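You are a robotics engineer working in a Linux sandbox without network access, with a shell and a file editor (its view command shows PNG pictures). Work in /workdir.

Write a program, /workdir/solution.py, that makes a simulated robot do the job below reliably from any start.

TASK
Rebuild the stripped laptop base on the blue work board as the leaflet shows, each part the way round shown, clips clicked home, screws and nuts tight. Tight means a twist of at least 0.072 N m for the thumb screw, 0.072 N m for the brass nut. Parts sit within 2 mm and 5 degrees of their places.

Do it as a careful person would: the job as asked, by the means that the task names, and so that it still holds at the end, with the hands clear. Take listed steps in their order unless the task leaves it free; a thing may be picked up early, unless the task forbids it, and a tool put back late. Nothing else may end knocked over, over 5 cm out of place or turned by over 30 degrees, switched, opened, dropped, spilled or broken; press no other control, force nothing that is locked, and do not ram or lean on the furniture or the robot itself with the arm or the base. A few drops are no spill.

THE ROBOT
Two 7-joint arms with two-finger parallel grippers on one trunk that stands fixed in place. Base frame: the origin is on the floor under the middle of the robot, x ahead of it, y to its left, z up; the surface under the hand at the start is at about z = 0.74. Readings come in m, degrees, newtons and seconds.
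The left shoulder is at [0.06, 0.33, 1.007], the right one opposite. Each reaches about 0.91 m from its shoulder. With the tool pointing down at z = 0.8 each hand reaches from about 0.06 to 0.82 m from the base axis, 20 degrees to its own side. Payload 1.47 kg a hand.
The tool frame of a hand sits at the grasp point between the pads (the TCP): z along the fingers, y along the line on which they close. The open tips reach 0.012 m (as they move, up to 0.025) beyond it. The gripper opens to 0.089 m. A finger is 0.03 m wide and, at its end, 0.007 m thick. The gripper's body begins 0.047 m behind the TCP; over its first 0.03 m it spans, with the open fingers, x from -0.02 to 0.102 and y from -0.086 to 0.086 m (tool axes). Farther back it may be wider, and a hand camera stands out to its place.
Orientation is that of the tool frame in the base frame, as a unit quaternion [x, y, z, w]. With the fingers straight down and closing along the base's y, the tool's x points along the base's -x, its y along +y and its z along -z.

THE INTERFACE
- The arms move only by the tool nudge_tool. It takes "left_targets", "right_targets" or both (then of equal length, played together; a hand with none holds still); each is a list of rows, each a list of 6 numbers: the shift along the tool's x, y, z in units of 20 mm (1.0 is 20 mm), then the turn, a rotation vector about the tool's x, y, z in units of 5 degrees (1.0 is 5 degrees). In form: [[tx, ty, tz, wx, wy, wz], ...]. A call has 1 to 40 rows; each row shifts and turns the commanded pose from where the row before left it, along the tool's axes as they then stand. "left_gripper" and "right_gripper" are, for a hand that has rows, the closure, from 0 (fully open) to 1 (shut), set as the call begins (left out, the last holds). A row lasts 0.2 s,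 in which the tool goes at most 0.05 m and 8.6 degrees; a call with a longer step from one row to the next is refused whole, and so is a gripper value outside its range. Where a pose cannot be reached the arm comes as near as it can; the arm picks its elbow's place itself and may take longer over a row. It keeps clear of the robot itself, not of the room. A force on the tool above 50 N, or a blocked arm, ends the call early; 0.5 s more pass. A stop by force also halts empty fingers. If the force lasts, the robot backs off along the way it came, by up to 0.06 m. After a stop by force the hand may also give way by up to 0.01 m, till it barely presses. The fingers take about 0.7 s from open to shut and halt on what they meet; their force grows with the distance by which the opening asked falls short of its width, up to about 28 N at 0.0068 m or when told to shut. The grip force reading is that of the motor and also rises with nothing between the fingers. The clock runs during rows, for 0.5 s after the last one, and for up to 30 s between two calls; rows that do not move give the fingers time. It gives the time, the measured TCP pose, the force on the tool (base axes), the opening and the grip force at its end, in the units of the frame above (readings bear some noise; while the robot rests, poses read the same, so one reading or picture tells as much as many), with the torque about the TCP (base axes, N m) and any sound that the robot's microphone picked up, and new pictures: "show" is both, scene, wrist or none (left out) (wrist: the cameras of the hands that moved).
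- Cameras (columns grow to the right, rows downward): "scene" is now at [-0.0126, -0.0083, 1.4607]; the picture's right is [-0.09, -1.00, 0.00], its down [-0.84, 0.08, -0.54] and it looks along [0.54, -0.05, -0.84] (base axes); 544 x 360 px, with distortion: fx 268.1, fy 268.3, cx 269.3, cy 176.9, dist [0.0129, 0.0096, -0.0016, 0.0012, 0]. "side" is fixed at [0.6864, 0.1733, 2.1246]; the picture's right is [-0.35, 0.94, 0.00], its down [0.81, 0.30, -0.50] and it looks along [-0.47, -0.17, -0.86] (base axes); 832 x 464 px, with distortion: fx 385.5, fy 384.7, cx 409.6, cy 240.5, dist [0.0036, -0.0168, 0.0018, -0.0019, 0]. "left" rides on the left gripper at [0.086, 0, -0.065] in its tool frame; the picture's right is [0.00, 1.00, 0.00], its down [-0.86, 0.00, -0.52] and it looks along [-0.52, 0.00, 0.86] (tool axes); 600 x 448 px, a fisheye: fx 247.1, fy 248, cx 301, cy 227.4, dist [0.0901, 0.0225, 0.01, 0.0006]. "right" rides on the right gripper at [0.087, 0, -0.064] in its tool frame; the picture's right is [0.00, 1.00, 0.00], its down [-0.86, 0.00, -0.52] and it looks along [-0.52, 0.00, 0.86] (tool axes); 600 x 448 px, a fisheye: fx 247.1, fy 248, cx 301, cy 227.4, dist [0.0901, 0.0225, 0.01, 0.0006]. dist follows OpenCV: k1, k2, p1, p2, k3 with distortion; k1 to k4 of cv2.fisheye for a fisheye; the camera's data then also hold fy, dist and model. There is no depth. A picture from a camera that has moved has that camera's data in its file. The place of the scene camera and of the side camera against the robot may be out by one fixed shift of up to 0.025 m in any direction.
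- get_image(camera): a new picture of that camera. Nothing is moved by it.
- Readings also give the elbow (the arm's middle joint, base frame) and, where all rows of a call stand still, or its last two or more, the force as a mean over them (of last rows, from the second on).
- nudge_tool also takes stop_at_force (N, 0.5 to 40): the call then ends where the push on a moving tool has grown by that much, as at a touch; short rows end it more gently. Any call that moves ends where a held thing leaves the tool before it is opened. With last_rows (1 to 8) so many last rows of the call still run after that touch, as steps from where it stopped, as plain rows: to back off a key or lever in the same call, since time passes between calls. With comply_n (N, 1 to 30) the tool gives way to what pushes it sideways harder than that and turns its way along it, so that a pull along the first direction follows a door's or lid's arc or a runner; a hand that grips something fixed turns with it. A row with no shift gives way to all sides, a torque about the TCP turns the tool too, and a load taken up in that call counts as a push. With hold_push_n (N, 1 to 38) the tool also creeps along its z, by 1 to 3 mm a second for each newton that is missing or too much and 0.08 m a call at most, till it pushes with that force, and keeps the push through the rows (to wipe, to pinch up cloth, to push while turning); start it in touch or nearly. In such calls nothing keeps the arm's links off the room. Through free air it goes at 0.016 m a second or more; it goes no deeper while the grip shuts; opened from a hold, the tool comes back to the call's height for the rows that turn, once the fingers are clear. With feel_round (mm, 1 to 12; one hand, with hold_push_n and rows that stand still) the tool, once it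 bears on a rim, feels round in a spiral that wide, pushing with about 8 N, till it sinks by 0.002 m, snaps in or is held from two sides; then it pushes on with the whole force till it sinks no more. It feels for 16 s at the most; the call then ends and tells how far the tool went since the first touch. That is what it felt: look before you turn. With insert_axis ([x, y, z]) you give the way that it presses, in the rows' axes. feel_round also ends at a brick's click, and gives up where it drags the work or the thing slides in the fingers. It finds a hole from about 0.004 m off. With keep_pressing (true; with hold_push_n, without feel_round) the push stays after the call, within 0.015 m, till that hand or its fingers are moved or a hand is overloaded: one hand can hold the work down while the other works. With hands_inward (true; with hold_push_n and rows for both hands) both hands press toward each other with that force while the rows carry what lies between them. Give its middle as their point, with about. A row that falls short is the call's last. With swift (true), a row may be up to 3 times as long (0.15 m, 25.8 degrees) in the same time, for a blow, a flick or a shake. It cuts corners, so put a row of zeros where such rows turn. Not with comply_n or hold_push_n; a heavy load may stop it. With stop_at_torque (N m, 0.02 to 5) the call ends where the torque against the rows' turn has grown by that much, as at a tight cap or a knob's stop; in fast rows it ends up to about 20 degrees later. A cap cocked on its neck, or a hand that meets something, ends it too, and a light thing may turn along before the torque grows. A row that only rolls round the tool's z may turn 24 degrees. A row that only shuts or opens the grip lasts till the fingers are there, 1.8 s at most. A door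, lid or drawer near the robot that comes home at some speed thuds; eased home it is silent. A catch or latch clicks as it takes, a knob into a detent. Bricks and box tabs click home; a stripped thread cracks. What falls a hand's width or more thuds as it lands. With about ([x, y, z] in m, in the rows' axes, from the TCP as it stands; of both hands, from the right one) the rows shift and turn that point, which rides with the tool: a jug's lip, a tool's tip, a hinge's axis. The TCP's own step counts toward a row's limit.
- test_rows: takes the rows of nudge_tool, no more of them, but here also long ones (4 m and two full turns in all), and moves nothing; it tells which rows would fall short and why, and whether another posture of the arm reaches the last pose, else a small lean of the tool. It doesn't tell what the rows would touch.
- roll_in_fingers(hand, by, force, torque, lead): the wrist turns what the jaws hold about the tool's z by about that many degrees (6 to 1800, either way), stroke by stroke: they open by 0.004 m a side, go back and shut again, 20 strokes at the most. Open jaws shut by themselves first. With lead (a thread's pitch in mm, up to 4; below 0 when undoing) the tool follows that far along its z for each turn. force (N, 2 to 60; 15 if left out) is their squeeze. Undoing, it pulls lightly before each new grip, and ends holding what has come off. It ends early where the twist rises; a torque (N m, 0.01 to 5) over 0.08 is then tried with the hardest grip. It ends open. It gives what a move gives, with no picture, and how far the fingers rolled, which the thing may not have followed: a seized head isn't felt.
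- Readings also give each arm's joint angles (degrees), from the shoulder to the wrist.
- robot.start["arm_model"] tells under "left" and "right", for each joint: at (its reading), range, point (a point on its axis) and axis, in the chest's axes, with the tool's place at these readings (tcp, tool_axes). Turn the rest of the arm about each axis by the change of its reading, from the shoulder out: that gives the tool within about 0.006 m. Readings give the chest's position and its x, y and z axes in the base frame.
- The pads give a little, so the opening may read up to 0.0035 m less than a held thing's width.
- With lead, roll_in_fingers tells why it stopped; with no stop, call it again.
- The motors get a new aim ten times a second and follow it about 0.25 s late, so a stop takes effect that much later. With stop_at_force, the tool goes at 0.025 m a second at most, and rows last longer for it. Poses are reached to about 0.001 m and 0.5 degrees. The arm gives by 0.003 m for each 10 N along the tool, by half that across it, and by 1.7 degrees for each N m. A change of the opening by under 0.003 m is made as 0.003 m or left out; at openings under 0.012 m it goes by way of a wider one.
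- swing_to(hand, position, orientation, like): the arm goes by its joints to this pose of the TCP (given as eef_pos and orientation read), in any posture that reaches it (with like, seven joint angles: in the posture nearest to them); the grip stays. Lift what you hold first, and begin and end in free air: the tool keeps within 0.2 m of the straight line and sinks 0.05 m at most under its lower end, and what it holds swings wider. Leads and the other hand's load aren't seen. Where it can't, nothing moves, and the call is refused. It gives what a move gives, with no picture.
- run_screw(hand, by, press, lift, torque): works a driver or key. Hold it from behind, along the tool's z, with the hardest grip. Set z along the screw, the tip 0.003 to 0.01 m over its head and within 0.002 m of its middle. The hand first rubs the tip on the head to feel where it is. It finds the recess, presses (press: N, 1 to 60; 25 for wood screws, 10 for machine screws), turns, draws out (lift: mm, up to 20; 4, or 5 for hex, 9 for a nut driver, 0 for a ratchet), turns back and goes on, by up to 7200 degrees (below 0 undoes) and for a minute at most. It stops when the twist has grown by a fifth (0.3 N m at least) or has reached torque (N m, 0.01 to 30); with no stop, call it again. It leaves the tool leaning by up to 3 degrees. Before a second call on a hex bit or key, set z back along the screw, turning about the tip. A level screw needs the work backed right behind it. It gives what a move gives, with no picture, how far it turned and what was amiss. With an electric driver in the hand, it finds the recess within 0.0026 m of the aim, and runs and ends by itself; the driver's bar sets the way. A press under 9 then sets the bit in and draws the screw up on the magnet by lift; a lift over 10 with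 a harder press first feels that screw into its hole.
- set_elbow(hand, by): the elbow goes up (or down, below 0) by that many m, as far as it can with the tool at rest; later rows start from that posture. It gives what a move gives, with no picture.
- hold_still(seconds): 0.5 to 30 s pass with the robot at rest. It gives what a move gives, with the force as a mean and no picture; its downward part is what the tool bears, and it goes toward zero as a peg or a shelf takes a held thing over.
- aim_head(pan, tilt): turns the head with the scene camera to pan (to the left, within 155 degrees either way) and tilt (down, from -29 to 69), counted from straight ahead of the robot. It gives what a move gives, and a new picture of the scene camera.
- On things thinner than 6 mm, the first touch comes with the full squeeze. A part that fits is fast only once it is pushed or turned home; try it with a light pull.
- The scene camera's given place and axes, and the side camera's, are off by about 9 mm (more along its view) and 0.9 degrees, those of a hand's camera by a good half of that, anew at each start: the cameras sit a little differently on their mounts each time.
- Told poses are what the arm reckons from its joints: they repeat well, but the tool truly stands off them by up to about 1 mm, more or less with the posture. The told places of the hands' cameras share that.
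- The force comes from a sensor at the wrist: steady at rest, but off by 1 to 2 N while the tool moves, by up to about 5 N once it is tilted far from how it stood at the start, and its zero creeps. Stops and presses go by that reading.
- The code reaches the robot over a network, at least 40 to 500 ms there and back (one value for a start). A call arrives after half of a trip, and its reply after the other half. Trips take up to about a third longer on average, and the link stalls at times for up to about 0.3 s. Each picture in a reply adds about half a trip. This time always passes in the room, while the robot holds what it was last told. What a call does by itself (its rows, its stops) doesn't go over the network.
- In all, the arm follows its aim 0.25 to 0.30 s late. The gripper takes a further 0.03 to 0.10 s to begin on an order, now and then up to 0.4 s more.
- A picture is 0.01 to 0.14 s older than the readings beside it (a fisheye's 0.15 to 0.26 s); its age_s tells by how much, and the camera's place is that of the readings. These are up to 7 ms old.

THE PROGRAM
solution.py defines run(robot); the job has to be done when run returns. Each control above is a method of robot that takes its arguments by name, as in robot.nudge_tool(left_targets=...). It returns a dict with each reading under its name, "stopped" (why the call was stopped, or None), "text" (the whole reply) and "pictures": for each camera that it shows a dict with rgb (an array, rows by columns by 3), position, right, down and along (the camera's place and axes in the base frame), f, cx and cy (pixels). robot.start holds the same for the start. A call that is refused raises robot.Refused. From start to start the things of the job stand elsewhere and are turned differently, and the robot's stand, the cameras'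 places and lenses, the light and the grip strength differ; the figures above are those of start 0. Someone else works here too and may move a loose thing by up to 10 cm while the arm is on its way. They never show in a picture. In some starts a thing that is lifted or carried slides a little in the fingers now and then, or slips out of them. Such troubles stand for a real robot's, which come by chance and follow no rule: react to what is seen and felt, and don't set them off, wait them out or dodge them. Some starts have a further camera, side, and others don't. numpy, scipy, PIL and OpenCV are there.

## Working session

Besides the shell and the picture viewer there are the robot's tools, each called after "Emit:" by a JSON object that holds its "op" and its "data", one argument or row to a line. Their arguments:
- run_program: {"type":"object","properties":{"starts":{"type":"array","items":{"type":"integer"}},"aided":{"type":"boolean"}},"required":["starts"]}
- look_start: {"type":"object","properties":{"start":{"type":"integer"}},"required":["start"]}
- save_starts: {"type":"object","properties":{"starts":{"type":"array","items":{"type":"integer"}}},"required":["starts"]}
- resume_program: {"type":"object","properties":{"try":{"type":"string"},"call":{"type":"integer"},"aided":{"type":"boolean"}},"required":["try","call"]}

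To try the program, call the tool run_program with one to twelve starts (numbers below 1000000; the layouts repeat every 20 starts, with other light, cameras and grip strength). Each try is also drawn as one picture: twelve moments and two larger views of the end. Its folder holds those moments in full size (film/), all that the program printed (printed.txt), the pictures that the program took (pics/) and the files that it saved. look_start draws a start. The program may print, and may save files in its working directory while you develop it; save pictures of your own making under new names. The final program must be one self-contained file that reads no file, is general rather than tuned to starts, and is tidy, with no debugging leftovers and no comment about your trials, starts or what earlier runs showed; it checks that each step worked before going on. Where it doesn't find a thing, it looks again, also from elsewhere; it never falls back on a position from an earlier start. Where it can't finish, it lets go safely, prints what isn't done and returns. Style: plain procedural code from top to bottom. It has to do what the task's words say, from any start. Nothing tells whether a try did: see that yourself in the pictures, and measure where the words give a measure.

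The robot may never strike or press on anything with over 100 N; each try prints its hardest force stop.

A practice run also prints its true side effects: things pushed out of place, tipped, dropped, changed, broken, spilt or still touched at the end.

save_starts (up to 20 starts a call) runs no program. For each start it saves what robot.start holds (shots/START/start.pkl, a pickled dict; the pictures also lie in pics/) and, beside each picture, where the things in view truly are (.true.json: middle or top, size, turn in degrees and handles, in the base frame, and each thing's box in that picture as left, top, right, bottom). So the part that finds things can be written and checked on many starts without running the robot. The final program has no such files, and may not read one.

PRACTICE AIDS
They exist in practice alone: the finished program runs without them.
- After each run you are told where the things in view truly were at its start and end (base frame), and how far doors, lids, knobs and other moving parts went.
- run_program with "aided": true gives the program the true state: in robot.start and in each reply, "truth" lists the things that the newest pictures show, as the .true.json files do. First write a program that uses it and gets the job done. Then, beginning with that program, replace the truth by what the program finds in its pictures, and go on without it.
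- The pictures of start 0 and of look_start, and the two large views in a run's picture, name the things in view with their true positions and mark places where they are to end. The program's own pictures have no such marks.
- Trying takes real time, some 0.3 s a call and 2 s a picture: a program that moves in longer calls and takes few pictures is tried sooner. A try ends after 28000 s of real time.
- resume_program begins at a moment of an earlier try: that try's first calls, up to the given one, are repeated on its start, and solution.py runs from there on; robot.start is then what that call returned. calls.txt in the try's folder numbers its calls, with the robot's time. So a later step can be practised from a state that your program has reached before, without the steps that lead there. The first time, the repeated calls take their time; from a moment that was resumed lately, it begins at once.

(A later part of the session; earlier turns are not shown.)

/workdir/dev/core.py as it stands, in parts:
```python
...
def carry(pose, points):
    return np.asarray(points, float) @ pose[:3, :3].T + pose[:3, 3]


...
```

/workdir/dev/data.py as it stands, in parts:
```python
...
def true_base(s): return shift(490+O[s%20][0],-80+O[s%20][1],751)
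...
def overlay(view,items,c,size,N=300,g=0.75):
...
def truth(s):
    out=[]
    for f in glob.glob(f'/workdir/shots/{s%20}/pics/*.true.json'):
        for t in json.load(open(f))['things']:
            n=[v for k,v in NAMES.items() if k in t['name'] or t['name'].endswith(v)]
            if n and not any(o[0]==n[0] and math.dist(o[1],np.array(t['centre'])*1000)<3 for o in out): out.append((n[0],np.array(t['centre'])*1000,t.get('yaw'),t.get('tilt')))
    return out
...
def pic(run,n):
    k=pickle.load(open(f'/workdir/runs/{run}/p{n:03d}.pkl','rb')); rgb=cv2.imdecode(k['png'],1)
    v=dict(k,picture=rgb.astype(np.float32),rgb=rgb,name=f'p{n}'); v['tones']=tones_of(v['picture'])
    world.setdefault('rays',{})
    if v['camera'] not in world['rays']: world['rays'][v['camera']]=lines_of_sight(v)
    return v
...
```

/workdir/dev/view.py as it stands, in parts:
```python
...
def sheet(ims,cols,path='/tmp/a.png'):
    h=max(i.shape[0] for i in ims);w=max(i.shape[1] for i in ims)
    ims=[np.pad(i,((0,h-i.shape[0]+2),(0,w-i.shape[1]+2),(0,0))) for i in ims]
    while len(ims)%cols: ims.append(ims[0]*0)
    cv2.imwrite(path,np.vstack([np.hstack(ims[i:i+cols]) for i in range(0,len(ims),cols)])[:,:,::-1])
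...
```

```bash
cd /workdir/dev; cat > jt.py <<'E'
"""python jt.py run first last hand : joints"""
import sys,re
run,a,b,h=sys.argv[1],int(sys.argv[2]),int(sys.argv[3]),sys.argv[4]
last=None
for blk in ('\n'+open(f'/workdir/runs/{run}/replies.txt').read()).split('\n#')[1:]:
    L=blk.splitlines(); n=int(L[0].split()[0])
    if not a<=n<=b or 'get_image' in L[0]: continue
    d=dict(l.split(': ',1) for l in L[1:] if ': ' in l)
    if h+'_eef_pos' not in d: continue
    p=[round(1000*x) for x in eval(d[h+'_eef_pos'])]; j=[round(x) for x in eval(d[h+'_joint angles'])]
    if (p,j)==last: continue
    last=(p,j)
    print(n,L[0].split()[1][:5],d.get('time'),p,j,[round(1000*x) for x in eval(d[h+'_elbow'])], 'BODY' if 'body' in blk else '')
E
python jt.py 011_start4 1 70 left; echo; python jt.py 011_start13 1 60 right | head -40
```

```text
1 swing 3.3 [287, 511, 945] [-22, -37, -15, 152, -10, 64, -136] [-71, 293, 1272] 
2 swing 5.8 [287, 510, 945] [-22, -37, -15, 152, -10, 64, -136] [-70, 293, 1272] 
3 nudge 8.7 [326, 142, 890] [24, -23, 12, 152, 6, 50, -149] [-4, 346, 1297] 
5 nudge 10.7 [457, 76, 890] [21, 6, 12, 123, -2, 51, -142] [132, 291, 1293] 
7 nudge 12.8 [419, 17, 808] [26, 16, 15, 127, -6, 38, -136] [169, 262, 1275] 
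9 nudge 16.2 [418, 17, 808] [37, 15, 5, 127, -2, 38, -53] [160, 251, 1276] 
11 nudge 19.6 [418, 17, 808] [47, 15, -6, 127, 2, 38, 29] [151, 241, 1276] 
13 nudge 25.9 [418, 16, 775] [46, 20, -5, 127, 3, 34, 28] [165, 226, 1265] 
14 nudge 27.6 [418, 16, 805] [46, 16, -5, 126, 2, 38, 29] [152, 240, 1275] 
15 nudge 31.4 [270, 435, 917] [1, -52, -26, 163, -22, 69, 55] [-143, 357, 1223] 
17 nudge 36.5 [269, 435, 917] [1, -53, -26, 163, -22, 69, 55] [-144, 357, 1222] 
31 nudge 68.1 [312, 332, 894] [59, -68, -54, 160, -49, 81, -103] [-38, 576, 1143] 
34 nudge 70.1 [422, 334, 893] [79, -53, -70, 141, -52, 73, -103] [66, 559, 1197] 
37 nudge 72.0 [520, 334, 893] [100, -48, -87, 122, -52, 72, -106] [151, 534, 1203] 
40 nudge 74.2 [510, 504, 893] [84, -49, -91, 117, -52, 72, -107] [91, 554, 1200] 
43 nudge 76.0 [407, 505, 893] [58, -51, -75, 136, -52, 72, -103] [-11, 542, 1203] 
46 nudge 77.9 [291, 507, 893] [30, -64, -60, 153, -52, 79, -101] [-134, 495, 1161] 
49 nudge 100.8 [291, 507, 903] [30, -64, -58, 152, -51, 80, -101] [-135, 494, 1161] 
50 swing 102.3 [291, 507, 903] [-6, -36, -31, 156, -21, 58, -128] [-80, 343, 1269] 
51 nudge 106.9 [153, 189, 805] [100, -94, -71, 181, -71, 94, 101] [160, 610, 1002] 
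53 nudge 111.2 [223, 190, 795] [75, -43, -50, 176, -47, 45, 175] [52, 509, 1245] 
55 nudge 114.9 [222, 189, 792] [86, -54, -64, 175, -61, 56, 90] [93, 555, 1200] 
57 nudge 118.8 [223, 190, 794] [93, -68, -72, 173, -69, 70, -5] [125, 591, 1134] 
59 nudge 122.5 [223, 189, 792] [97, -78, -77, 172, -75, 80, -96] [146, 606, 1079] 
61 nudge 128.0 [209, 190, 789] [96, -77, -76, 175, -75, 79, -89] [140, 606, 1083] 
63 nudge 134.1 [210, 190, 786] [96, -77, -77, 175, -76, 78, -89] [141, 606, 1084] 
64 nudge 135.7 [209, 189, 767] [98, -75, -83, 175, -82, 76, -88] [148, 602, 1088] 
67 nudge 138.6 [209, 190, 780] [96, -76, -79, 175, -78, 77, -89] [143, 605, 1086] 
68 nudge 144.2 [377, -296, 808] [175, -112, -95, 107, -165, 47, 61] [334, 299, 895] 
69 nudge 145.2 [379, -296, 810] [176, -112, -94, 107, -166, 47, 61] [334, 299, 895] 
70 nudge 146.2 [380, -296, 811] [176, -112, -94, 106, -166, 47, 61] [334, 299, 895] 

1 swing 1.9 [400, -231, 1043] [77, -38, -45, 127, -26, 83, -138] [60, -488, 1259] 
2 swing 4.6 [292, -519, 948] [-22, -35, -15, 150, -10, 64, -136] [-62, -296, 1276] 
3 nudge 8.4 [438, -368, 818] [-24, -2, 19, 147, 1, 35, -7] [105, -332, 1301] 
5 nudge 10.6 [518, -403, 815] [-25, 13, 16, 129, -6, 39, -5] [171, -365, 1281] 
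7 nudge 12.2 [518, -403, 812] [-25, 13, 16, 129, -6, 38, -5] [172, -366, 1280] 
8 nudge 13.8 [518, -403, 792] [-27, 16, 18, 130, -9, 35, -3] [182, -375, 1275] 
9 nudge 15.4 [518, -403, 793] [-27, 16, 18, 130, -9, 35, -3] [182, -375, 1275] 
11 nudge 16.7 [518, -403, 804] [-28, 14, 19, 130, -8, 37, -4] [175, -371, 1279] 
12 nudge 20.3 [377, -172, 828] [-9, -10, 37, 152, 10, 36, 19] [56, -297, 1303] 
14 nudge 22.0 [432, -172, 803] [-13, 5, 35, 143, -6, 32, 27] [135, -316, 1295] 
16 nudge 23.2 [432, -173, 798] [-13, 6, 35, 143, -7, 31, 28] [140, -317, 1293] 
17 nudge 25.6 [432, -172, 789] [-12, 8, 34, 143, -10, 30, 30] [149, -319, 1291] 
20 nudge 28.3 [432, -172, 812] [-12, 4, 35, 142, -4, 34, 26] [127, -314, 1297] 
22 nudge 30.2 [352, -138, 813] [-6, -8, 41, 153, 10, 33, 26] [62, -296, 1303] 
24 nudge 34.0 [284, -222, 804] [15, -27, 14, 172, 11, 34, -71] [-26, -340, 1292] 
26 nudge 36.2 [284, -152, 803] [19, -18, 22, 165, 12, 32, -60] [14, -325, 1301] 
28 nudge 38.0 [285, -154, 800] [21, -18, 19, 166, 16, 30, -65] [16, -328, 1301] 
29 nudge 39.6 [285, -153, 782] [20, -12, 20, 167, 16, 24, -65] [40, -319, 1304] 
30 nudge 40.6 [286, -153, 783] [20, -13, 20, 167, 16, 25, -65] [38, -319, 1304] 
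31 nudge 42.0 [285, -153, 783] [20, -13, 20, 167, 16, 25, -65] [38, -319, 1304] 
32 nudge 43.6 [285, -154, 811] [21, -20, 18, 166, 16, 33, -65] [3, -334, 1299] 
33 nudge 46.3 [252, -493, 918] [-30, -44, -10, 161, -7, 63, -53] [-87, -254, 1254] 
34 nudge 49.5 [252, -493, 918] [-30, -44, -10, 161, -7, 62, -53] [-87, -254, 1254] 
45 nudge 67.2 [434, -187, 807] [9, 4, 12, 143, -2, 33, -68] [126, -309, 1296] 
47 nudge 69.2 [387, -217, 872] [9, -16, 10, 150, 4, 46, -79] [28, -326, 1303] 
49 nudge 70.9 [400, -93, 873] [17, -3, 18, 137, 1, 46, -82] [89, -304, 1302] 
51 nudge 72.6 [499, -94, 873] [14, 12, 14, 118, -4, 50, -83] [165, -289, 1282] 
53 nudge 74.3 [493, -216, 873] [6, 3, 9, 130, 0, 47, -90] [126, -315, 1297] 
55 nudge 76.6 [451, -181, 809] [10, 6, 11, 139, -2, 35, -74] [140, -306, 1293] 
57 nudge 78.9 [443, -111, 810] [14, 10, 15, 134, -4, 36, -64] [153, -292, 1287] 
59 nudge 80.6 [443, -111, 808] [14, 10, 15, 134, -4, 36, -64] [155, -292, 1287] 
60 nudge 82.2 [443, -111, 789] [15, 13, 15, 135, -6, 33, -63] [168, -288, 1281] 
```

```bash
cd /workdir/dev; ls; cat data.py; for s in 0 1 2 3 4 6 9 10 13 16 19; do echo "== $s: $(grep -a STEP ../runs/011_start$s/log.txt | awk '{printf "%s:%s(%s) ", $5,$6,$2}')"; done
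```

```text
ba.py
ba_left.pkl
ba_right.pkl
base.py
build.sh
cal_005_start0.pkl
cal_006_start0.pkl
col0.pkl
col1.pkl
colstat.py
core.py
cs2.py
data.py
devhead.py
e1.py
e2.py
e_run.py
found008_0.pkl
found008_2.pkl
found008_3.pkl
found008_4.pkl
found008_5.pkl
found008_9.pkl
gt.py
gt008_0.pkl
gt008_2.pkl
gt008_3.pkl
gt008_4.pkl
gt008_5.pkl
gt008_9.pkl
jt.py
mfit.py
mk.sh
mkrun.py
mot.py
mounts008.pkl
p1_geom.py
p2_models.py
p2b_colour.py
p2c_tones.py
p3_fit.py
p4_robot.py
p5_look.py
p6_calib.py
p7_plan.py
p8_about.py
p9_handle.py
rep.py
t.py
t1.py
t2.py
t2h.py
tc.py
tf.py
view.py
import sys,glob,pickle,time,json,re; sys.path.insert(0,'/workdir/dev')
import core
from core import *
import view as V
np.set_printoptions(precision=2,suppress=True,linewidth=170)
O={0:(0,0),1:(-50,100),11:(-50,100),2:(100,50),3:(100,200),4:(-50,150),5:(50,150),8:(50,150),12:(50,150),6:(0,200),18:(0,200),7:(100,150),9:(50,50),10:(100,100),15:(100,100),17:(100,100),13:(-50,0),14:(50,100),16:(100,0),19:(0,50)}
def true_base(s): return shift(490+O[s%20][0],-80+O[s%20][1],751)
def begin(start):
    world.clear(); world.update(readings=dict(start),mounts={},rays={},aims={},clicks=0)
def load(run,pat='v*.pkl'):
    out=[]
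    for f in sorted(glob.glob(f'/workdir/runs/{run}/{pat}')):
        p,r=pickle.load(open(f,'rb')); world['readings'].update(r); n=f.split('/')[-1][:-4]
        v=make_view(n.split('_')[-1],p); v['name']=n; v['rgb']=p['rgb']; out.append(v)
    return out
def overlay(view,items,c,size,N=300,g=0.75):
    p=dict(view,rgb=view['picture'].astype(np.uint8),position=view['pose'][:3,3]/1000,right=view['pose'][:3,0],down=view['pose'][:3,1],along=view['pose'][:3,2])
    c=np.array(c)/1000; size/=1000
    im=V.fv(p,c,size,size/N,g); o,ex,ey,n=V.facing(p,c,size,size/N); d=c-p['position']; d/=np.linalg.norm(d)
    for solids,pose in items:
        pts=carry(pose,outline(solids,pose,view)[0])/1000
        r=pts-p['position']; q=p['position']+r*((c-p['position'])@d/(r@d))[:,None]-o
        for u,v in zip(q@ex/(ex@ex),q@ey/(ey@ey)):
            if 0<=u<n-1 and 0<=v<n-1: im[int(v+.5),int(u+.5)]=(255,0,255)
    return im
NAMES={'laptop speaker':'speaker','red port card':'port card','orange switch card':'switch card','laptop mainboard':'mainboard','socket processor':'processor','laptop heat sink':'heat sink','laptop fan':'fan','power jack':'jack','small drive':'drive','thumb screw':'screw','brass nut':'nut','laptop memory':'memory','radio card':'radio card','clock cell':'cell','long battery':'battery'}
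def truth(s):
    out=[]
    for f in glob.glob(f'/workdir/shots/{s%20}/pics/*.true.json'):
        for t in json.load(open(f))['things']:
            n=[v for k,v in NAMES.items() if k in t['name'] or t['name'].endswith(v)]
            if n and not any(o[0]==n[0] and math.dist(o[1],np.array(t['centre'])*1000)<3 for o in out): out.append((n[0],np.array(t['centre'])*1000,t.get('yaw'),t.get('tilt')))
    return out
def box_middle(name,pose):
    c=corners_of(SHAPES[name]); return carry(pose,(c.min(0)+c.max(0))/2)
def survey008(s):
    M=pickle.load(open('/workdir/dev/mounts008.pkl','rb')); run=f'008_start{s}'; begin(pickle.load(open(f'/workdir/runs/{run}/start.pkl','rb')))
    for h in HANDS: world['mounts'][h]=M[s,h][0]
    return load(run),M[s,'left'][1]
def pic(run,n):
    k=pickle.load(open(f'/workdir/runs/{run}/p{n:03d}.pkl','rb')); rgb=cv2.imdecode(k['png'],1)
    v=dict(k,picture=rgb.astype(np.float32),rgb=rgb,name=f'p{n}'); v['tones']=tones_of(v['picture'])
    world.setdefault('rays',{})
    if v['camera'] not in world['rays']: world['rays'][v['camera']]=lines_of_sight(v)
    return v
def raw(run,ns,cols=2,scale=1.0,g=0.75,crop=None):
    ims=[]
    for n in ns:
        r,n=(n if isinstance(n,tuple) else (run,n))
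        im=V.gam(pic(r,n)['rgb'],g)
        if crop: im=im[crop[1]:crop[3],crop[0]:crop[2]]
        im=cv2.resize(im,None,fx=scale,fy=scale,interpolation=cv2.INTER_CUBIC); cv2.putText(im,f'{r} p{n}',(5,15),0,0.5,(255,255,0)); ims.append(im)
    V.sheet(ims,cols)
== 0: 0:fan(p000) 1:speaker(p011) 2:speaker(p021) 3:drive(p031) 4:switch(p041) 5:port(p049) 6:jack(p057) 18:battery(p065) 
== 1: 0:fan(p000) 1:speaker(p009) 2:speaker(p024) 3:drive(p033) 4:switch(p043) 5:port(p051) 6:jack(p059) 18:battery(p069) 
== 2: 1:speaker(p022) 2:speaker(p032) 0:fan(p088) 
== 3: 7:mainboard(p000) 8:screw(p008) 9:screw(p019) 
== 4: 6:jack(p022) 
== 6: 7:mainboard(p000) 8:screw(p008) 
== 9: 7:mainboard(p022) 12:nut(p030) 13:nut(p048) 6:jack(p094) 
== 10: 7:mainboard(p000) 10:processor(p008) 11:heat(p016) 12:nut(p024) 13:nut(p036) 
== 13: 7:mainboard(p000) 10:processor(p008) 11:heat(p030) 12:nut(p046) 13:nut(p058) 
== 16: 7:mainboard(p000) 14:memory(p008) 15:memory(p018) 16:cell(p028) 17:radio(p044) 
== 19: 7:mainboard(p000) 8:screw(p008) 9:screw(p027) 
```

```bash
cd /workdir/dev; grep -a -E "STEP|found screw|examined screw|plan|offered|in hand|shut|TRUE" ../runs/011_start19/log.txt | sed -n '6,60p' | cut -c1-200; grep -a "found screw" ../runs/009_start*/log.txt ../runs/011_start[249]/log.txt | cut -c1-160; python - <<'E'
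from data import *
for s in range(20):
    print(s,[(n[0],(n[1]-true_base(s)[:3,3]).round().tolist(),n[2],n[3]) for n in truth(s) if n[0]=='screw'])
E
```

```text
  15 p005   23.5 in hand [ 0.36 -0.16 -0.14] [-0.09  0.11 -0.01] 0.49
  23 p008   32.4 CHECK mainboard [[ 0.36 -0.34  0.19] r[-0.2  0.4 -0. ]] 0.54 TRUE [-18. -58.  15.] yaw -90.0 tilt 0
  23 p008   32.4 STEP 8 screw
  25 p009   35.5 examined screw 1 5.13 [[295.52  34.22 753.3 ] r[-105.2   34.3  107.4]] level 5.13 [[295.59  34.18 753.35] r[-106.5   34.7  106.4]] [4.4, 4.5, 5.1]
  25 p009   35.5 plan right offer [[-21.77   0.23 -10.2 ] r[ 0.5 90.  -0.5]] 20.67 0.06 0.74
  27 p010   38.1 examined screw 2 4.66 [[291.17  37.59 749.71] r[2.2 1.7 0.3]] level 4.59 [[291.91  36.95 750.4 ] r[ 0.   0.  -0.3]] [4.5, 4.5, 4.7]
  27 p010   38.1 plan right put [[ 0.    0.   30.41] r[127.3 127.3   0. ]] 20.60 0.10 0.69
  29 p011   40.3 examined screw 3 4.62 [[291.08  37.77 749.34] r[   0.3    3.6 -126. ]] level 4.50 [[291.67  37.05 750.  ] r[  -0.     0.  -125.8]] [4.4, 4.4, 4.4]
  29 p011   40.3 plan right put [[ 0.    0.   30.41] r[127.3 127.3   0. ]] 20.60 0.10 0.65
  32 p011   46.2 shut [[-0.05  2.1   3.67] r[-0.6 -0.   0.1]] 0.00 [-0.6 -0.1  7.2] 17.7
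  37 p012   56.6 examined screw 1 4.95 [[300.97  41.   750.92] r[-108.6   34.   106.5]] level 4.82 [[300.93  40.99 750.84] r[-107.2   34.   107.2]] [4.3, 4.3, 5.0]
  37 p012   56.6 plan left offer [[ -0.    21.77 -10.2 ] r[ 69.3  69.3 -69.3]] 20.67 40.15 0.64
  39 p013   62.7 examined screw 2 4.60 [[300.15  41.11 753.85] r[ 50.7 -99.  -90.8]] level 4.32 [[300.18  41.24 752.98] r[ 48.6 -94.3 -93.9]] [3.9, 4.4, 4.4]
  39 p013   62.7 plan left offer [[  0.22  21.77 -10.2 ] r[ 69.7  69.  -69.7]] 20.67 0.00 0.55
  42 p013   67.5 shut [[ 0.45 -0.79  0.34] r[-0.1 -0.1 -0.2]] 12.40 [ 0.3  0.3 -0.2] 24.2
  43 p014   67.5 in hand [-0.58  0.14  0.17] [ 0.    0.94 -0.06] 0.52
  47 p015   78.7 offered [ 0.56 -1.54  4.04] 0.87 [[-69.93   1.97 -31.34] r[-0.   0.1 -0. ]]
  49 p016   80.5 offered [-0.56  2.26  0.53] 0.82 [[  1.5    0.77 -27.53] r[ 0.  -0.1  0. ]]
  52 p016   84.7 shut [[-0.12 -0.3   0.16] r[-0.   0.1 -0. ]] 12.40 [-2.1 -0.5  0.7] 24.0
  53 p017   84.7 in hand [-0.63 -0.13 -0.04] [-0.12 -0.45  0.01] 0.53
  62 p020   98.5 in hand [-0.68 -0.14 -0.04] [-0.08 -0.04  0.  ] 0.64
  76 p024  133.2 TOP 1.40 TRUE [-64.  22.  14.] yaw 134.0 tilt 0
  84 p025  194.2 TOP 0.40 TRUE [-64.  22.  13.] yaw 135.0 tilt 0
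  92 p026  258.5 TOP -0.50 TRUE [-64.  22.  12.] yaw 136.0 tilt 0
 100 p027  317.5 TOP -1.20 TRUE [-64.  22.  11.] yaw 72.0 tilt 0
 101 p027  319.2 STEP 9 screw
 105 p028  326.9 examined screw 1 5.09 [[461.31 258.96 753.85] r[-2.5 89.   2.5]] level 4.99 [[461.28 258.95 753.92] r[-2.9 90.   2.8]] [4.1, 4.2, 5.1]
 105 p028  326.9 plan right offer [[-21.77   0.19 -10.2 ] r[ 0.4 90.  -0.4]] 20.67 2.22 0.62
 107 p029  329.6 examined screw 2 4.57 [[467.24 258.64 748.66] r[ 0.5 -2.5 -0.4]] level 4.57 [[467.   258.62 748.75] r[-0.  -0.  -0.2]] [4.5, 4.5, 4.6]
 107 p029  329.6 plan right put [[ 0.    0.   30.41] r[127.3 127.3   0. ]] 20.60 9.63 0.67
 109 p030  332.5 examined screw 3 4.67 [[467.44 258.45 748.56] r[-0.9 -2.3 -0.1]] level 4.62 [[467.07 258.6  748.75] r[-0.  -0.   0.2]] [4.3, 4.6, 4.7]
 109 p030  332.5 plan right put [[ 0.    0.   30.41] r[127.3 127.3   0. ]] 20.60 9.69 0.57
 112 p030  338.1 shut [[-0.8   0.44 -0.05] r[ 0. -0.  0.]] 11.60 [-0.2  0.   0.4] 19.6
 113 p031  338.1 in hand [-0.98  0.06 -0.01] [-0.   -0.97 -0.01] 0.45
 118 p033  346.1 in hand [-0.91 -0.43 -0.25] [-0.11  0.02 -0.  ] 0.49
 132 p037  381.0 TOP 0.76 TRUE [ 20. -65.  15.] yaw 30.0 tilt 90
 136 p037  387.1    !! roll_in_fingers fingers rolled: 0.0 | strokes: 0 | stopped: the jaws are shut, and hold nothing
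 140 p038  393.8 TOP -0.54 TRUE [ 19. -68.  15.] yaw -150.0 tilt 90
 144 p038  399.6    !! roll_in_fingers fingers rolled: 0.0 | strokes: 0 | stopped: the jaws are shut, and hold nothing
 148 p039  405.4 TOP -0.74 TRUE [-64.  23.  11.] yaw 76.0 tilt 0
 152 p039  411.6    !! roll_in_fingers fingers rolled: 0.0 | strokes: 0 | stopped: the jaws are shut, and hold nothing
 156 p040  418.2 TOP 0.86 TRUE [ 25. -64.  14.] yaw 30.0 tilt 90
../runs/009_start0/log.txt:  48 p022   79.0 found screw [487.34 360.26 752.74] 3.69
../runs/009_start0/log.txt:  48 p022   79.0 found screw [ 323.6  -489.24  754.84] 3.15
../runs/009_start1/log.txt:  48 p022   86.2 found screw [472.22 425.16 754.52] 4.83
../runs/009_start1/log.txt:  48 p022   86.2 found screw [243.32 303.88 751.69] 3.61
../runs/009_start10/log.txt:  48 p022   79.4 found screw [665.01 444.52 753.95] 4.00
../runs/009_start10/log.txt:  48 p022   79.4 found screw [454.16 429.93 750.44] 3.82
../runs/009_start13/log.txt:  48 p022   75.5 found screw [397.82 193.54 752.8 ] 5.03
../runs/009_start13/log.txt:  48 p022   75.5 found screw [246.41 -45.15 753.61] 4.05
../runs/009_start16/log.txt:  48 p022   78.7 found screw [470.97 100.63 756.87] 3.42
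../runs/009_start16/log.txt:  48 p022   78.7 found screw [475.75 360.86 752.08] 3.10
../runs/009_start19/log.txt:  48 p022   77.2 found screw [462.33 259.1  754.15] 4.86
../runs/009_start19/log.txt:  48 p022   77.2 found screw [295.32  34.45 753.64] 3.57
../runs/009_start3/log.txt:  48 p022   70.5 found screw [440.68 472.01 752.96] 4.57
../runs/009_start3/log.txt:  48 p022   70.5 found screw [458.67 539.99 752.36] 4.10
../runs/009_start6/log.txt:  48 p022   89.0 found screw [406.32 505.73 753.23] 5.06
../runs/009_start6/log.txt:  48 p022   89.0 found screw [364.59 547.9  754.6 ] 4.61
../runs/011_start2/log.txt:  48 p022   76.6 found screw [[531.59 361.27 752.61] r[ 25.7  84.2 -27.1]] 4.20
../runs/011_start2/log.txt:  48 p022   76.6 found screw [[578.18 376.94 752.38] r[-123.3   10.3  121.9]] 4.17
../runs/011_start4/log.txt:  48 p022   77.9 found screw [[334.77 362.71 752.81] r[ 5.9 86.6 -5.9]] 3.88
../runs/011_start4/log.txt:  48 p022   77.9 found screw [[408.46 486.31 754.32] r[ 102.9   41.9 -100.3]] 2.99
../runs/011_start9/log.txt:  48 p022   85.5 found screw [[383.49 320.8  758.1 ] r[-28.2  93.3  25. ]] 4.48
../runs/011_start9/log.txt:  48 p022   85.5 found screw [[370.92 250.61 752.06] r[ 24.7  80.4 -27.8]] 4.18
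0 [('screw', [-3.0, 437.0, 3.0], 87.0, 90), ('screw', [-209.0, 353.0, -5.0], -34.0, 90)]
1 [('screw', [-195.0, 281.0, 3.0], 142.0, 90), ('screw', [34.0, 403.0, 3.0], 148.0, 90)]
2 [('screw', [-15.0, 405.0, 3.0], -13.0, 90), ('screw', [-58.0, 388.0, 3.0], 153.0, 90)]
3 [('screw', [-130.0, 422.0, 3.0], -95.0, 90), ('screw', [-153.0, 352.0, 3.0], -30.0, 90)]
4 [('screw', [-32.0, 409.0, 3.0], -18.0, 90), ('screw', [-102.0, 289.0, 3.0], -57.0, 90)]
5 [('screw', [-145.0, 364.0, 3.0], 36.0, 90), ('screw', [16.0, 336.0, 3.0], -40.0, 90)]
6 [('screw', [-128.0, 429.0, 3.0], -54.0, 90), ('screw', [-86.0, 384.0, 3.0], -19.0, 90)]
7 [('screw', [-14.0, 420.0, 3.0], -63.0, 90), ('screw', [-150.0, 425.0, 3.0], 152.0, 90)]
8 [('screw', [-115.0, 370.0, 3.0], 15.0, 90), ('screw', [-114.0, 172.0, 3.0], -86.0, 90)]
9 [('screw', [-154.0, 354.0, 3.0], -84.0, 90), ('screw', [-169.0, 277.0, 3.0], 100.0, 90)]
10 [('screw', [70.0, 420.0, 3.0], -76.0, 90), ('screw', [-141.0, 407.0, 3.0], -97.0, 90)]
11 [('screw', [-183.0, 265.0, 3.0], -155.0, 90), ('screw', [9.0, 434.0, 3.0], 42.0, 90)]
12 [('screw', [-186.0, 365.0, 3.0], -84.0, 90), ('screw', [-182.0, 213.0, 3.0], 19.0, 90)]
13 [('screw', [-193.0, 36.0, 3.0], -87.0, 90), ('screw', [-42.0, 276.0, 3.0], -108.0, 90)]
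14 [('screw', [-198.0, 63.0, 3.0], -90.0, 90), ('screw', [-8.0, 437.0, 3.0], -12.0, 90)]
15 [('screw', [23.0, 434.0, 3.0], -128.0, 90), ('screw', [-140.0, 419.0, 3.0], 136.0, 90)]
16 [('screw', [-109.0, 435.0, 3.0], -9.0, 90), ('screw', [-118.0, 177.0, 3.0], -9.0, 90)]
17 [('screw', [-146.0, 399.0, 3.0], -81.0, 90), ('screw', [-3.0, 385.0, 3.0], -28.0, 90)]
18 [('screw', [-114.0, 405.0, 3.0], -39.0, 90), ('screw', [1.0, 291.0, 3.0], 8.0, 90)]
19 [('screw', [-197.0, 65.0, 3.0], 53.0, 90), ('screw', [-26.0, 288.0, 3.0], -87.0, 90)]
```

```bash
cd /workdir/dev; python - <<'E'
from data import *
ims=[]
for run,n,c in (('011_start19',9,[291,37,753]),('011_start19',10,[291,37,753]),('011_start19',28,[466,259,754]),('011_start19',29,[466,259,754]),('011_start19',13,[299,38,753]),('011_start19',14,[299,38,753]),('011_start19',16,None),('011_start19',18,None)):
    v=pic(run,n)
    if c is None: c=carry(v['tool'],[0,0,50 if n==16 else 27])
    ims.append(overlay(v,[],c,44,260))
V.sheet(ims,4)
E
```

```text
(no output)
```

View /tmp/a.png

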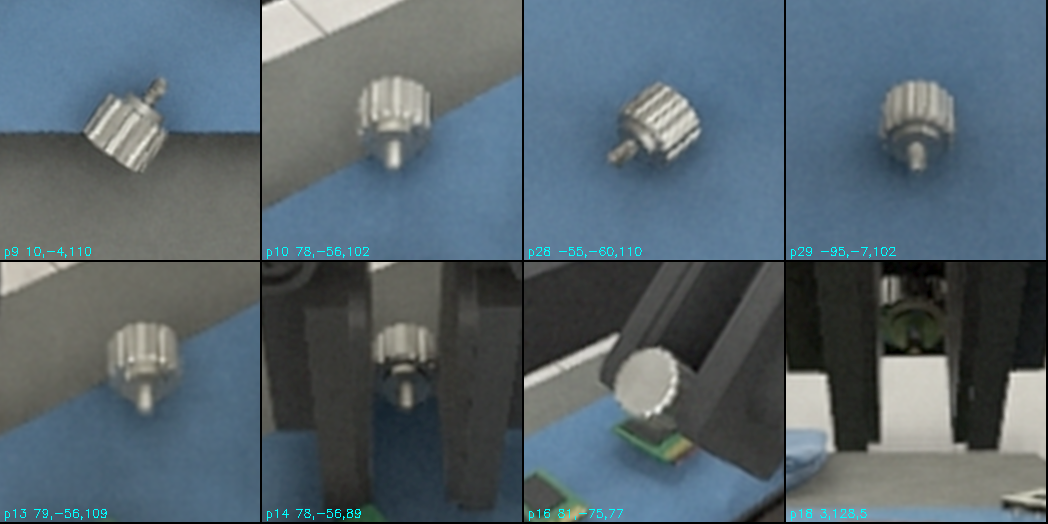

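```bash
cd /workdir/dev; grep -a -E "STEP|examined nut|plan|down|shut|laid" ../runs/011_start9/log.txt | sed -n '6,44p' | cut -c1-170; echo; grep -a -E "found speaker|examined speaker" ../runs/011_start2/log.txt | cut -c1-170 | sed -n '1,12p';  python - <<'E'
from data import *
for s in range(20):
    print(s,[(n[0][:2],(n[1]-true_base(s)[:3,3]).round().astype(int).tolist(),int(n[2]),n[3]) for n in truth(s) if n[0]=='nut' or n[0] in('speaker','jack') and (n[3] or n[1][2]<752)])
E
```

```text
  71 p030  140.9 STEP 12 nut
  73 p031  145.3 examined nut 1 6.58 [[ 404.69 -443.23  748.98] r[0.3 0.3 1.7]] level 5.96 [[ 404.74 -443.28  749.11] r[0.  0.  2.1]] [3.0, 3.2, 6.6]
  73 p031  145.3 plan right put [[ 0.    0.   29.43] r[ 90.  155.9   0. ]] 21.40 0.15 0.81
  75 p032  148.7 examined nut 2 2.09 [[ 404.5  -443.33  749.49] r[  -2.9    0.1 -172.9]] level 1.74 [[ 404.8  -443.32  749.49] r[  -0.     0.  -173.2]] [0.6, 0.6, 2.0]
  75 p032  148.7 examined nut 1 -2.71 [[ 403.21 -447.81  753.92] r[-47.   80.8  47. ]] level -2.70 [[ 403.32 -447.78  753.92] r[-47.1  80.8  47.1]] [-2.8, -2.7, -2.7]
  85 p037  161.2 examined nut 1 6.49 [[ 466.22 -433.99  748.7 ] r[   1.5    5.7 -114.5]] level 5.96 [[ 466.47 -434.77  748.93] r[  -0.     0.  -115.2]] [3.4, 3.4, 6.5]
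  85 p037  161.2 plan right put [[ 0.    0.   29.43] r[173.9  46.6   0. ]] 21.40 0.25 0.93
  87 p038  163.8 examined nut 2 5.97 [[ 465.78 -434.1   747.8 ] r[  -0.7    5.6 -113.5]] level 5.41 [[ 466.22 -434.57  747.62] r[  -0.     0.  -114.5]] [4.1, 4.3, 5.9]
  87 p038  163.8 plan right put [[ 0.    0.   29.43] r[173.9  46.6   0. ]] 21.40 2.17 0.80
  89 p038  168.0 down 0.10 [ 0.19 -0.31 -0.1 ] 21.10 [-0.2 -0.3 -0.3]
  90 p038  169.2 shut [[-0.18  0.22 -0.01] r[ 0.2 -0.  -0.3]] 12.00 [-0.4 -0.4 -0.1] 24.2
 135 p048  396.2 STEP 13 nut
 137 p049  402.2 examined nut 1 4.80 [[ 333.19 -424.79  744.13] r[ 113.2   23.  -115.5]] level 4.25 [[ 334.19 -424.31  744.25] r[ 114.2   23.8 -114.1]] [4.2, 4.6, 4.6]
 137 p049  402.2 plan right tip [[-21.3    0.28  20.2 ] r[126.9  -0.8 126.9]] 21.67 9.47 0.37
 139 p050  405.1 examined nut 2 3.91 [[ 328.36 -432.04  746.53] r[-75.2  69.   72.1]] level 3.80 [[ 328.42 -431.85  746.12] r[-72.9  67.1  73.5]] [3.7, 3.8, 3.9]
 139 p050  405.1 plan right tip [[-21.3    0.27  20.2 ] r[126.9  -0.8 126.9]] 16.17 39.05 0.48
 141 p051  414.3 examined nut 3 4.35 [[ 323.11 -427.95  745.24] r[-12.7  92.6  12.3]] level 4.43 [[ 323.65 -428.44  744.72] r[-16.5  88.9  16.8]] [3.7, 4.3, 4.4]
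 141 p051  414.3 plan right pass on [[-21.3    0.13  -5.  ] r[127.1  -0.4 127.1]] 21.67 25.78 0.60
 143 p052  419.7 examined nut 4 4.10 [[ 332.89 -424.59  744.82] r[ 113.6   21.9 -116.1]] level 4.07 [[ 332.94 -424.58  744.92] r[ 115.1   22.  -114.9]] [3.4, 3.9, 4.0]
 143 p052  419.7 plan right tip [[-21.3   -0.34  20.2 ] r[-126.8   -1.  -126.8]] 21.67 1.98 0.50
 145 p053  427.8 examined nut 5 3.93 [[ 332.85 -424.7   744.64] r[ 113.1   21.  -116.6]] level 3.90 [[ 332.91 -424.67  744.83] r[ 115.4   21.  -115.1]] [3.8, 3.9, 3.9]
 145 p053  427.8 plan right tip [[-21.3   -0.13  20.2 ] r[-127.1   -0.4 -127.1]] 21.67 0.01 0.37
 147 p053  432.8 down -0.33 [0.05 0.2  0.33] 22.10 [-0.2 -0.4  0. ]
 148 p053  434.0 shut [[ 0.14 -0.13 -0.23] r[-0.   0.1 -0. ]] 11.20 [-0.3 -0.5  0. ] 18.6
 152 p054  443.2 laid [ -4.64 -12.95  49.13] [-0.1 -0.2  0.2]
 156 p055  447.0 examined nut 1 4.75 [[ 358.88 -313.45  752.46] r[-110.5   28.4  111.6]] level 5.14 [[ 359.56 -313.25  752.51] r[-114.2   24.   114.2]] [4.3, 4.3, 4.8]
 156 p055  447.0 plan right tip [[  0.  -21.3  20.2] r[-69.3 -69.3 -69.3]] 21.67 1.83 0.65
 158 p056  449.1 examined nut 2 5.09 [[ 359.43 -312.89  743.22] r[-73.6 -49.4  54.7]] level 5.48 [[ 359.74 -312.88  743.26] r[-78.  -53.6  53.8]] [4.6, 4.7, 5.1]
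 158 p056  449.1 plan right tip [[ -0.21 -21.3   20.2 ] r[-69.7 -69.  -69.7]] 21.67 86.05 0.68
 160 p057  451.1 examined nut 3 5.46 [[ 350.77 -311.7   728.65] r[ 9.2 98.4 -9.7]] level 6.13 [[ 350.36 -309.69  728.05] r[ 12.7  89.4 -14.7]] [4.8, 4.9, 5.5]
 160 p057  451.1 plan right tip [[-0.43 21.3  20.2 ] r[ 70.1 -68.7  70.1]] 21.67 143.17 0.86
 162 p058  453.3 examined nut 4 5.66 [[ 360.21 -313.91  719.91] r[-114.8   22.8  115. ]] level 5.84 [[ 359.9  -313.47  721.48] r[-116.6   20.2  116.5]] [4.6, 4.7, 5.0]
 162 p058  453.3 plan right tip [[ -0.21 -21.3   20.2 ] r[-69.7 -69.  -69.7]] 21.67 148.16 0.92
 164 p059  455.9 examined nut 5 5.16 [[ 355.78 -313.15  713.03] r[-0.4  0.4  0.9]] level 5.16 [[ 355.75 -313.22  714.37] r[-0.  0.  1.]] [5.0, 5.1, 5.2]
 164 p059  455.9 plan right put [[ 0.    0.   29.43] r[155.9 -90.    0. ]] 21.40 145.70 0.60
 176 p065  467.2 examined nut 1 5.16 [[ 359.03 -312.75  745.58] r[-116.1   20.7  116.4]] level 5.44 [[ 359.69 -312.89  745.58] r[-117.    19.6  117. ]] [4.2, 4.5, 5.0]
 176 p065  467.2 plan right tip [[-21.3   -0.26  20.2 ] r[-126.9   -0.8 -126.9]] 21.67 68.97 0.70
 178 p066  469.4 examined nut 2 5.30 [[ 359.54 -312.55  736.46] r[-112.9   18.   120.1]] level 5.82 [[ 359.82 -312.61  736.07] r[-116.9   18.7  116.7]] [4.8, 5.1, 5.2]
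 178 p066  469.4 plan right tip [[-21.3   -0.05  20.2 ] r[-127.2   -0.1 -127.2]] 21.67 130.51 0.82

  48 p022   76.6 found speaker [[411.87 364.85 746.98] r[   0.5   -0.1 -112.5]] 4.61
  48 p022   76.6 found speaker [[629.75 424.04 756.  ] r[ 66.8  69.3 -71.2]] 2.18
  52 p023  104.9 examined speaker 1 3.60 [[411.77 363.9  747.17] r[   0.2   -0.1 -112.5]] level 3.60 [[411.75 363.89 747.16] r[   0.    -0.  -112.5]] [2.3, 2.4, 3.6]
  54 p024  107.1 examined speaker 2 3.59 [[411.86 363.96 747.64] r[   0.3   -0.5 -112.5]] level 3.60 [[411.81 363.98 747.61] r[   0.    -0.  -112.5]] [1.9, 3.5, 3.6]
  85 p033  154.6 examined speaker 1 2.37 [[633.17 424.3  759.15] r[ 88.9  90.2 -55.6]] level 1.05 [[633.67 425.54 755.86] r[ 70.4  68.6 -70.4]] [1.6, 2.1, 2.4]
  87 p034  157.6 examined speaker 2 2.53 [[632.04 423.59 754.82] r[109.7 111.6 -29.9]] level 1.47 [[632.2  419.43 753.98] r[-124.8 -129.7    0. ]] [1.4, 1.8, 2.5]
  89 p035  162.1 examined speaker 3 2.40 [[631.86 424.35 753.5 ] r[106.  106.5 -35. ]] level 1.48 [[632.13 419.39 754.07] r[125.9 128.6  -0. ]] [1.6, 2.2, 2.2]
  94 p036  170.4 examined speaker 1 2.12 [[632.1  424.73 750.37] r[ 83.7  87.5 -60.1]] level 1.65 [[632.51 425.22 747.38] r[ 69.5  69.1 -69.5]] [0.9, 1.0, 2.1]
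  96 p037  173.2 examined speaker 2 1.48 [[632.61 424.98 748.21] r[ 86.1  86.2 -57. ]] level 1.21 [[632.85 425.54 745.64] r[ 69.4  69.2 -69.4]] [1.1, 1.1, 1.2]
  96 p037  173.2 examined speaker 1 4.41 [[632.67 428.79 752.51] r[ 112.7 -114.    26.1]] level 3.02 [[632.64 428.48 754.42] r[-127.3  127.2    0. ]] [2.9, 3.4, 4.4]
  98 p038  177.6 examined speaker 2 2.64 [[632.63 424.72 752.5 ] r[ 105.8 -106.1   36.2]] level 1.99 [[632.91 420.09 752.36] r[-127.3  127.2    0. ]] [2.1, 2.1, 2.3]
 103 p039  185.9 examined speaker 1 2.66 [[632.55 423.18 746.83] r[ 70.7  69.4 -68.5]] level 2.51 [[632.6  423.12 746.86] r[ 69.4  69.2 -69.4]] [0.8, 1.4, 2.5]
0 [('nu', [-5, -386, 2], -30, 0), ('nu', [-176, -212, 2], -47, 0)]
1 [('nu', [-119, -454, -6], 152, 0), ('nu', [-170, -195, 2], 100, 0)]
2 [('sp', [42, 459, -3], -1, 90), ('nu', [-122, -429, 2], 0, 0), ('nu', [-177, -174, 2], -87, 0)]
3 [('nu', [-198, -322, 2], -45, 0), ('nu', [-50, -437, 2], 150, 0)]
4 [('ja', [-217, 119, -3], -170, 90), ('nu', [-6, -429, 2], 80, 0), ('nu', [-190, -140, 2], 111, 0)]
5 [('sp', [-39, 443, 3], 149, 19), ('ja', [-216, 257, -4], 67, 90), ('nu', [-150, -391, 2], 8, 0), ('nu', [-39, -435, 2], -102, 0)]
6 [('nu', [-211, -164, -6], -85, 0), ('nu', [-126, -326, 2], 135, 0)]
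7 [('ja', [-61, 463, -3], -17, 90), ('nu', [-66, -398, 2], -94, 0), ('nu', [-189, -192, 2], 108, 0)]
8 [('sp', [-210, 222, 1], 55, 13), ('ja', [-210, 380, -5], -164, 0), ('nu', [-213, -223, -6], -114, 0), ('nu', [-175, -191, 2], -65, 0)]
9 [('sp', [-55, 445, 2], -15, 27), ('ja', [-223, 369, -4], -60, 90), ('nu', [-136, -414, 2], -178, 0), ('nu', [-212, -396, -5], -66, 90)]
10 [('nu', [-121, -407, 2], 39, 0), ('nu', [-80, -315, 2], 171, 0)]
11 [('nu', [-126, -436, 2], -13, 0), ('nu', [-213, -435, -6], 17, 0)]
12 [('nu', [-219, -42, -6], -69, 180), ('nu', [-80, -377, 2], 120, 0)]
13 [('nu', [-71, -319, 2], 177, 0), ('nu', [-207, -337, -6], -124, 0)]
14 [('ja', [-211, 299, -5], 99, 0), ('nu', [-211, -387, -6], -41, 0), ('nu', [-124, -315, 2], 11, 0)]
15 [('sp', [-217, 269, -3], 87, 90), ('nu', [-177, -318, 2], 101, 0), ('nu', [-108, -439, 2], 75, 0)]
16 [('nu', [-165, -348, 2], -68, 0), ('nu', [-50, -323, 2], 64, 0)]
17 [('sp', [-33, 447, 2], 109, 11), ('sp', [-206, 265, 2], -120, 17), ('nu', [-215, -245, -6], -27, 0), ('nu', [-91, -452, -6], -71, 0)]
18 [('ja', [-215, 110, -4], -100, 90), ('nu', [-115, -366, 2], 51, 0), ('nu', [-195, -360, 2], 118, 0)]
19 [('nu', [-214, -229, -6], 33, 0), ('nu', [-167, -203, 2], -75, 0)]
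```

```bash
cd /workdir/dev; python - <<'E'
from data import *
ims=[]
for n in (37,38,49,50,51,52):
    v=pic('011_start9',n); c=[466,-434,753] if n<40 else [328,-426,746]
    ims.append(overlay(v,[],c,40,200))
for n in (33,34,35,36,38,39):
    ims.append(overlay(pic('011_start2',n),[],[632,429,748],90,200))
for n in (23,24,25,26,27,28):
    ims.append(overlay(pic('011_start4',n),[],[223,189,748],44,200))
V.sheet(ims,6)
E
```

```text
(no output)
```

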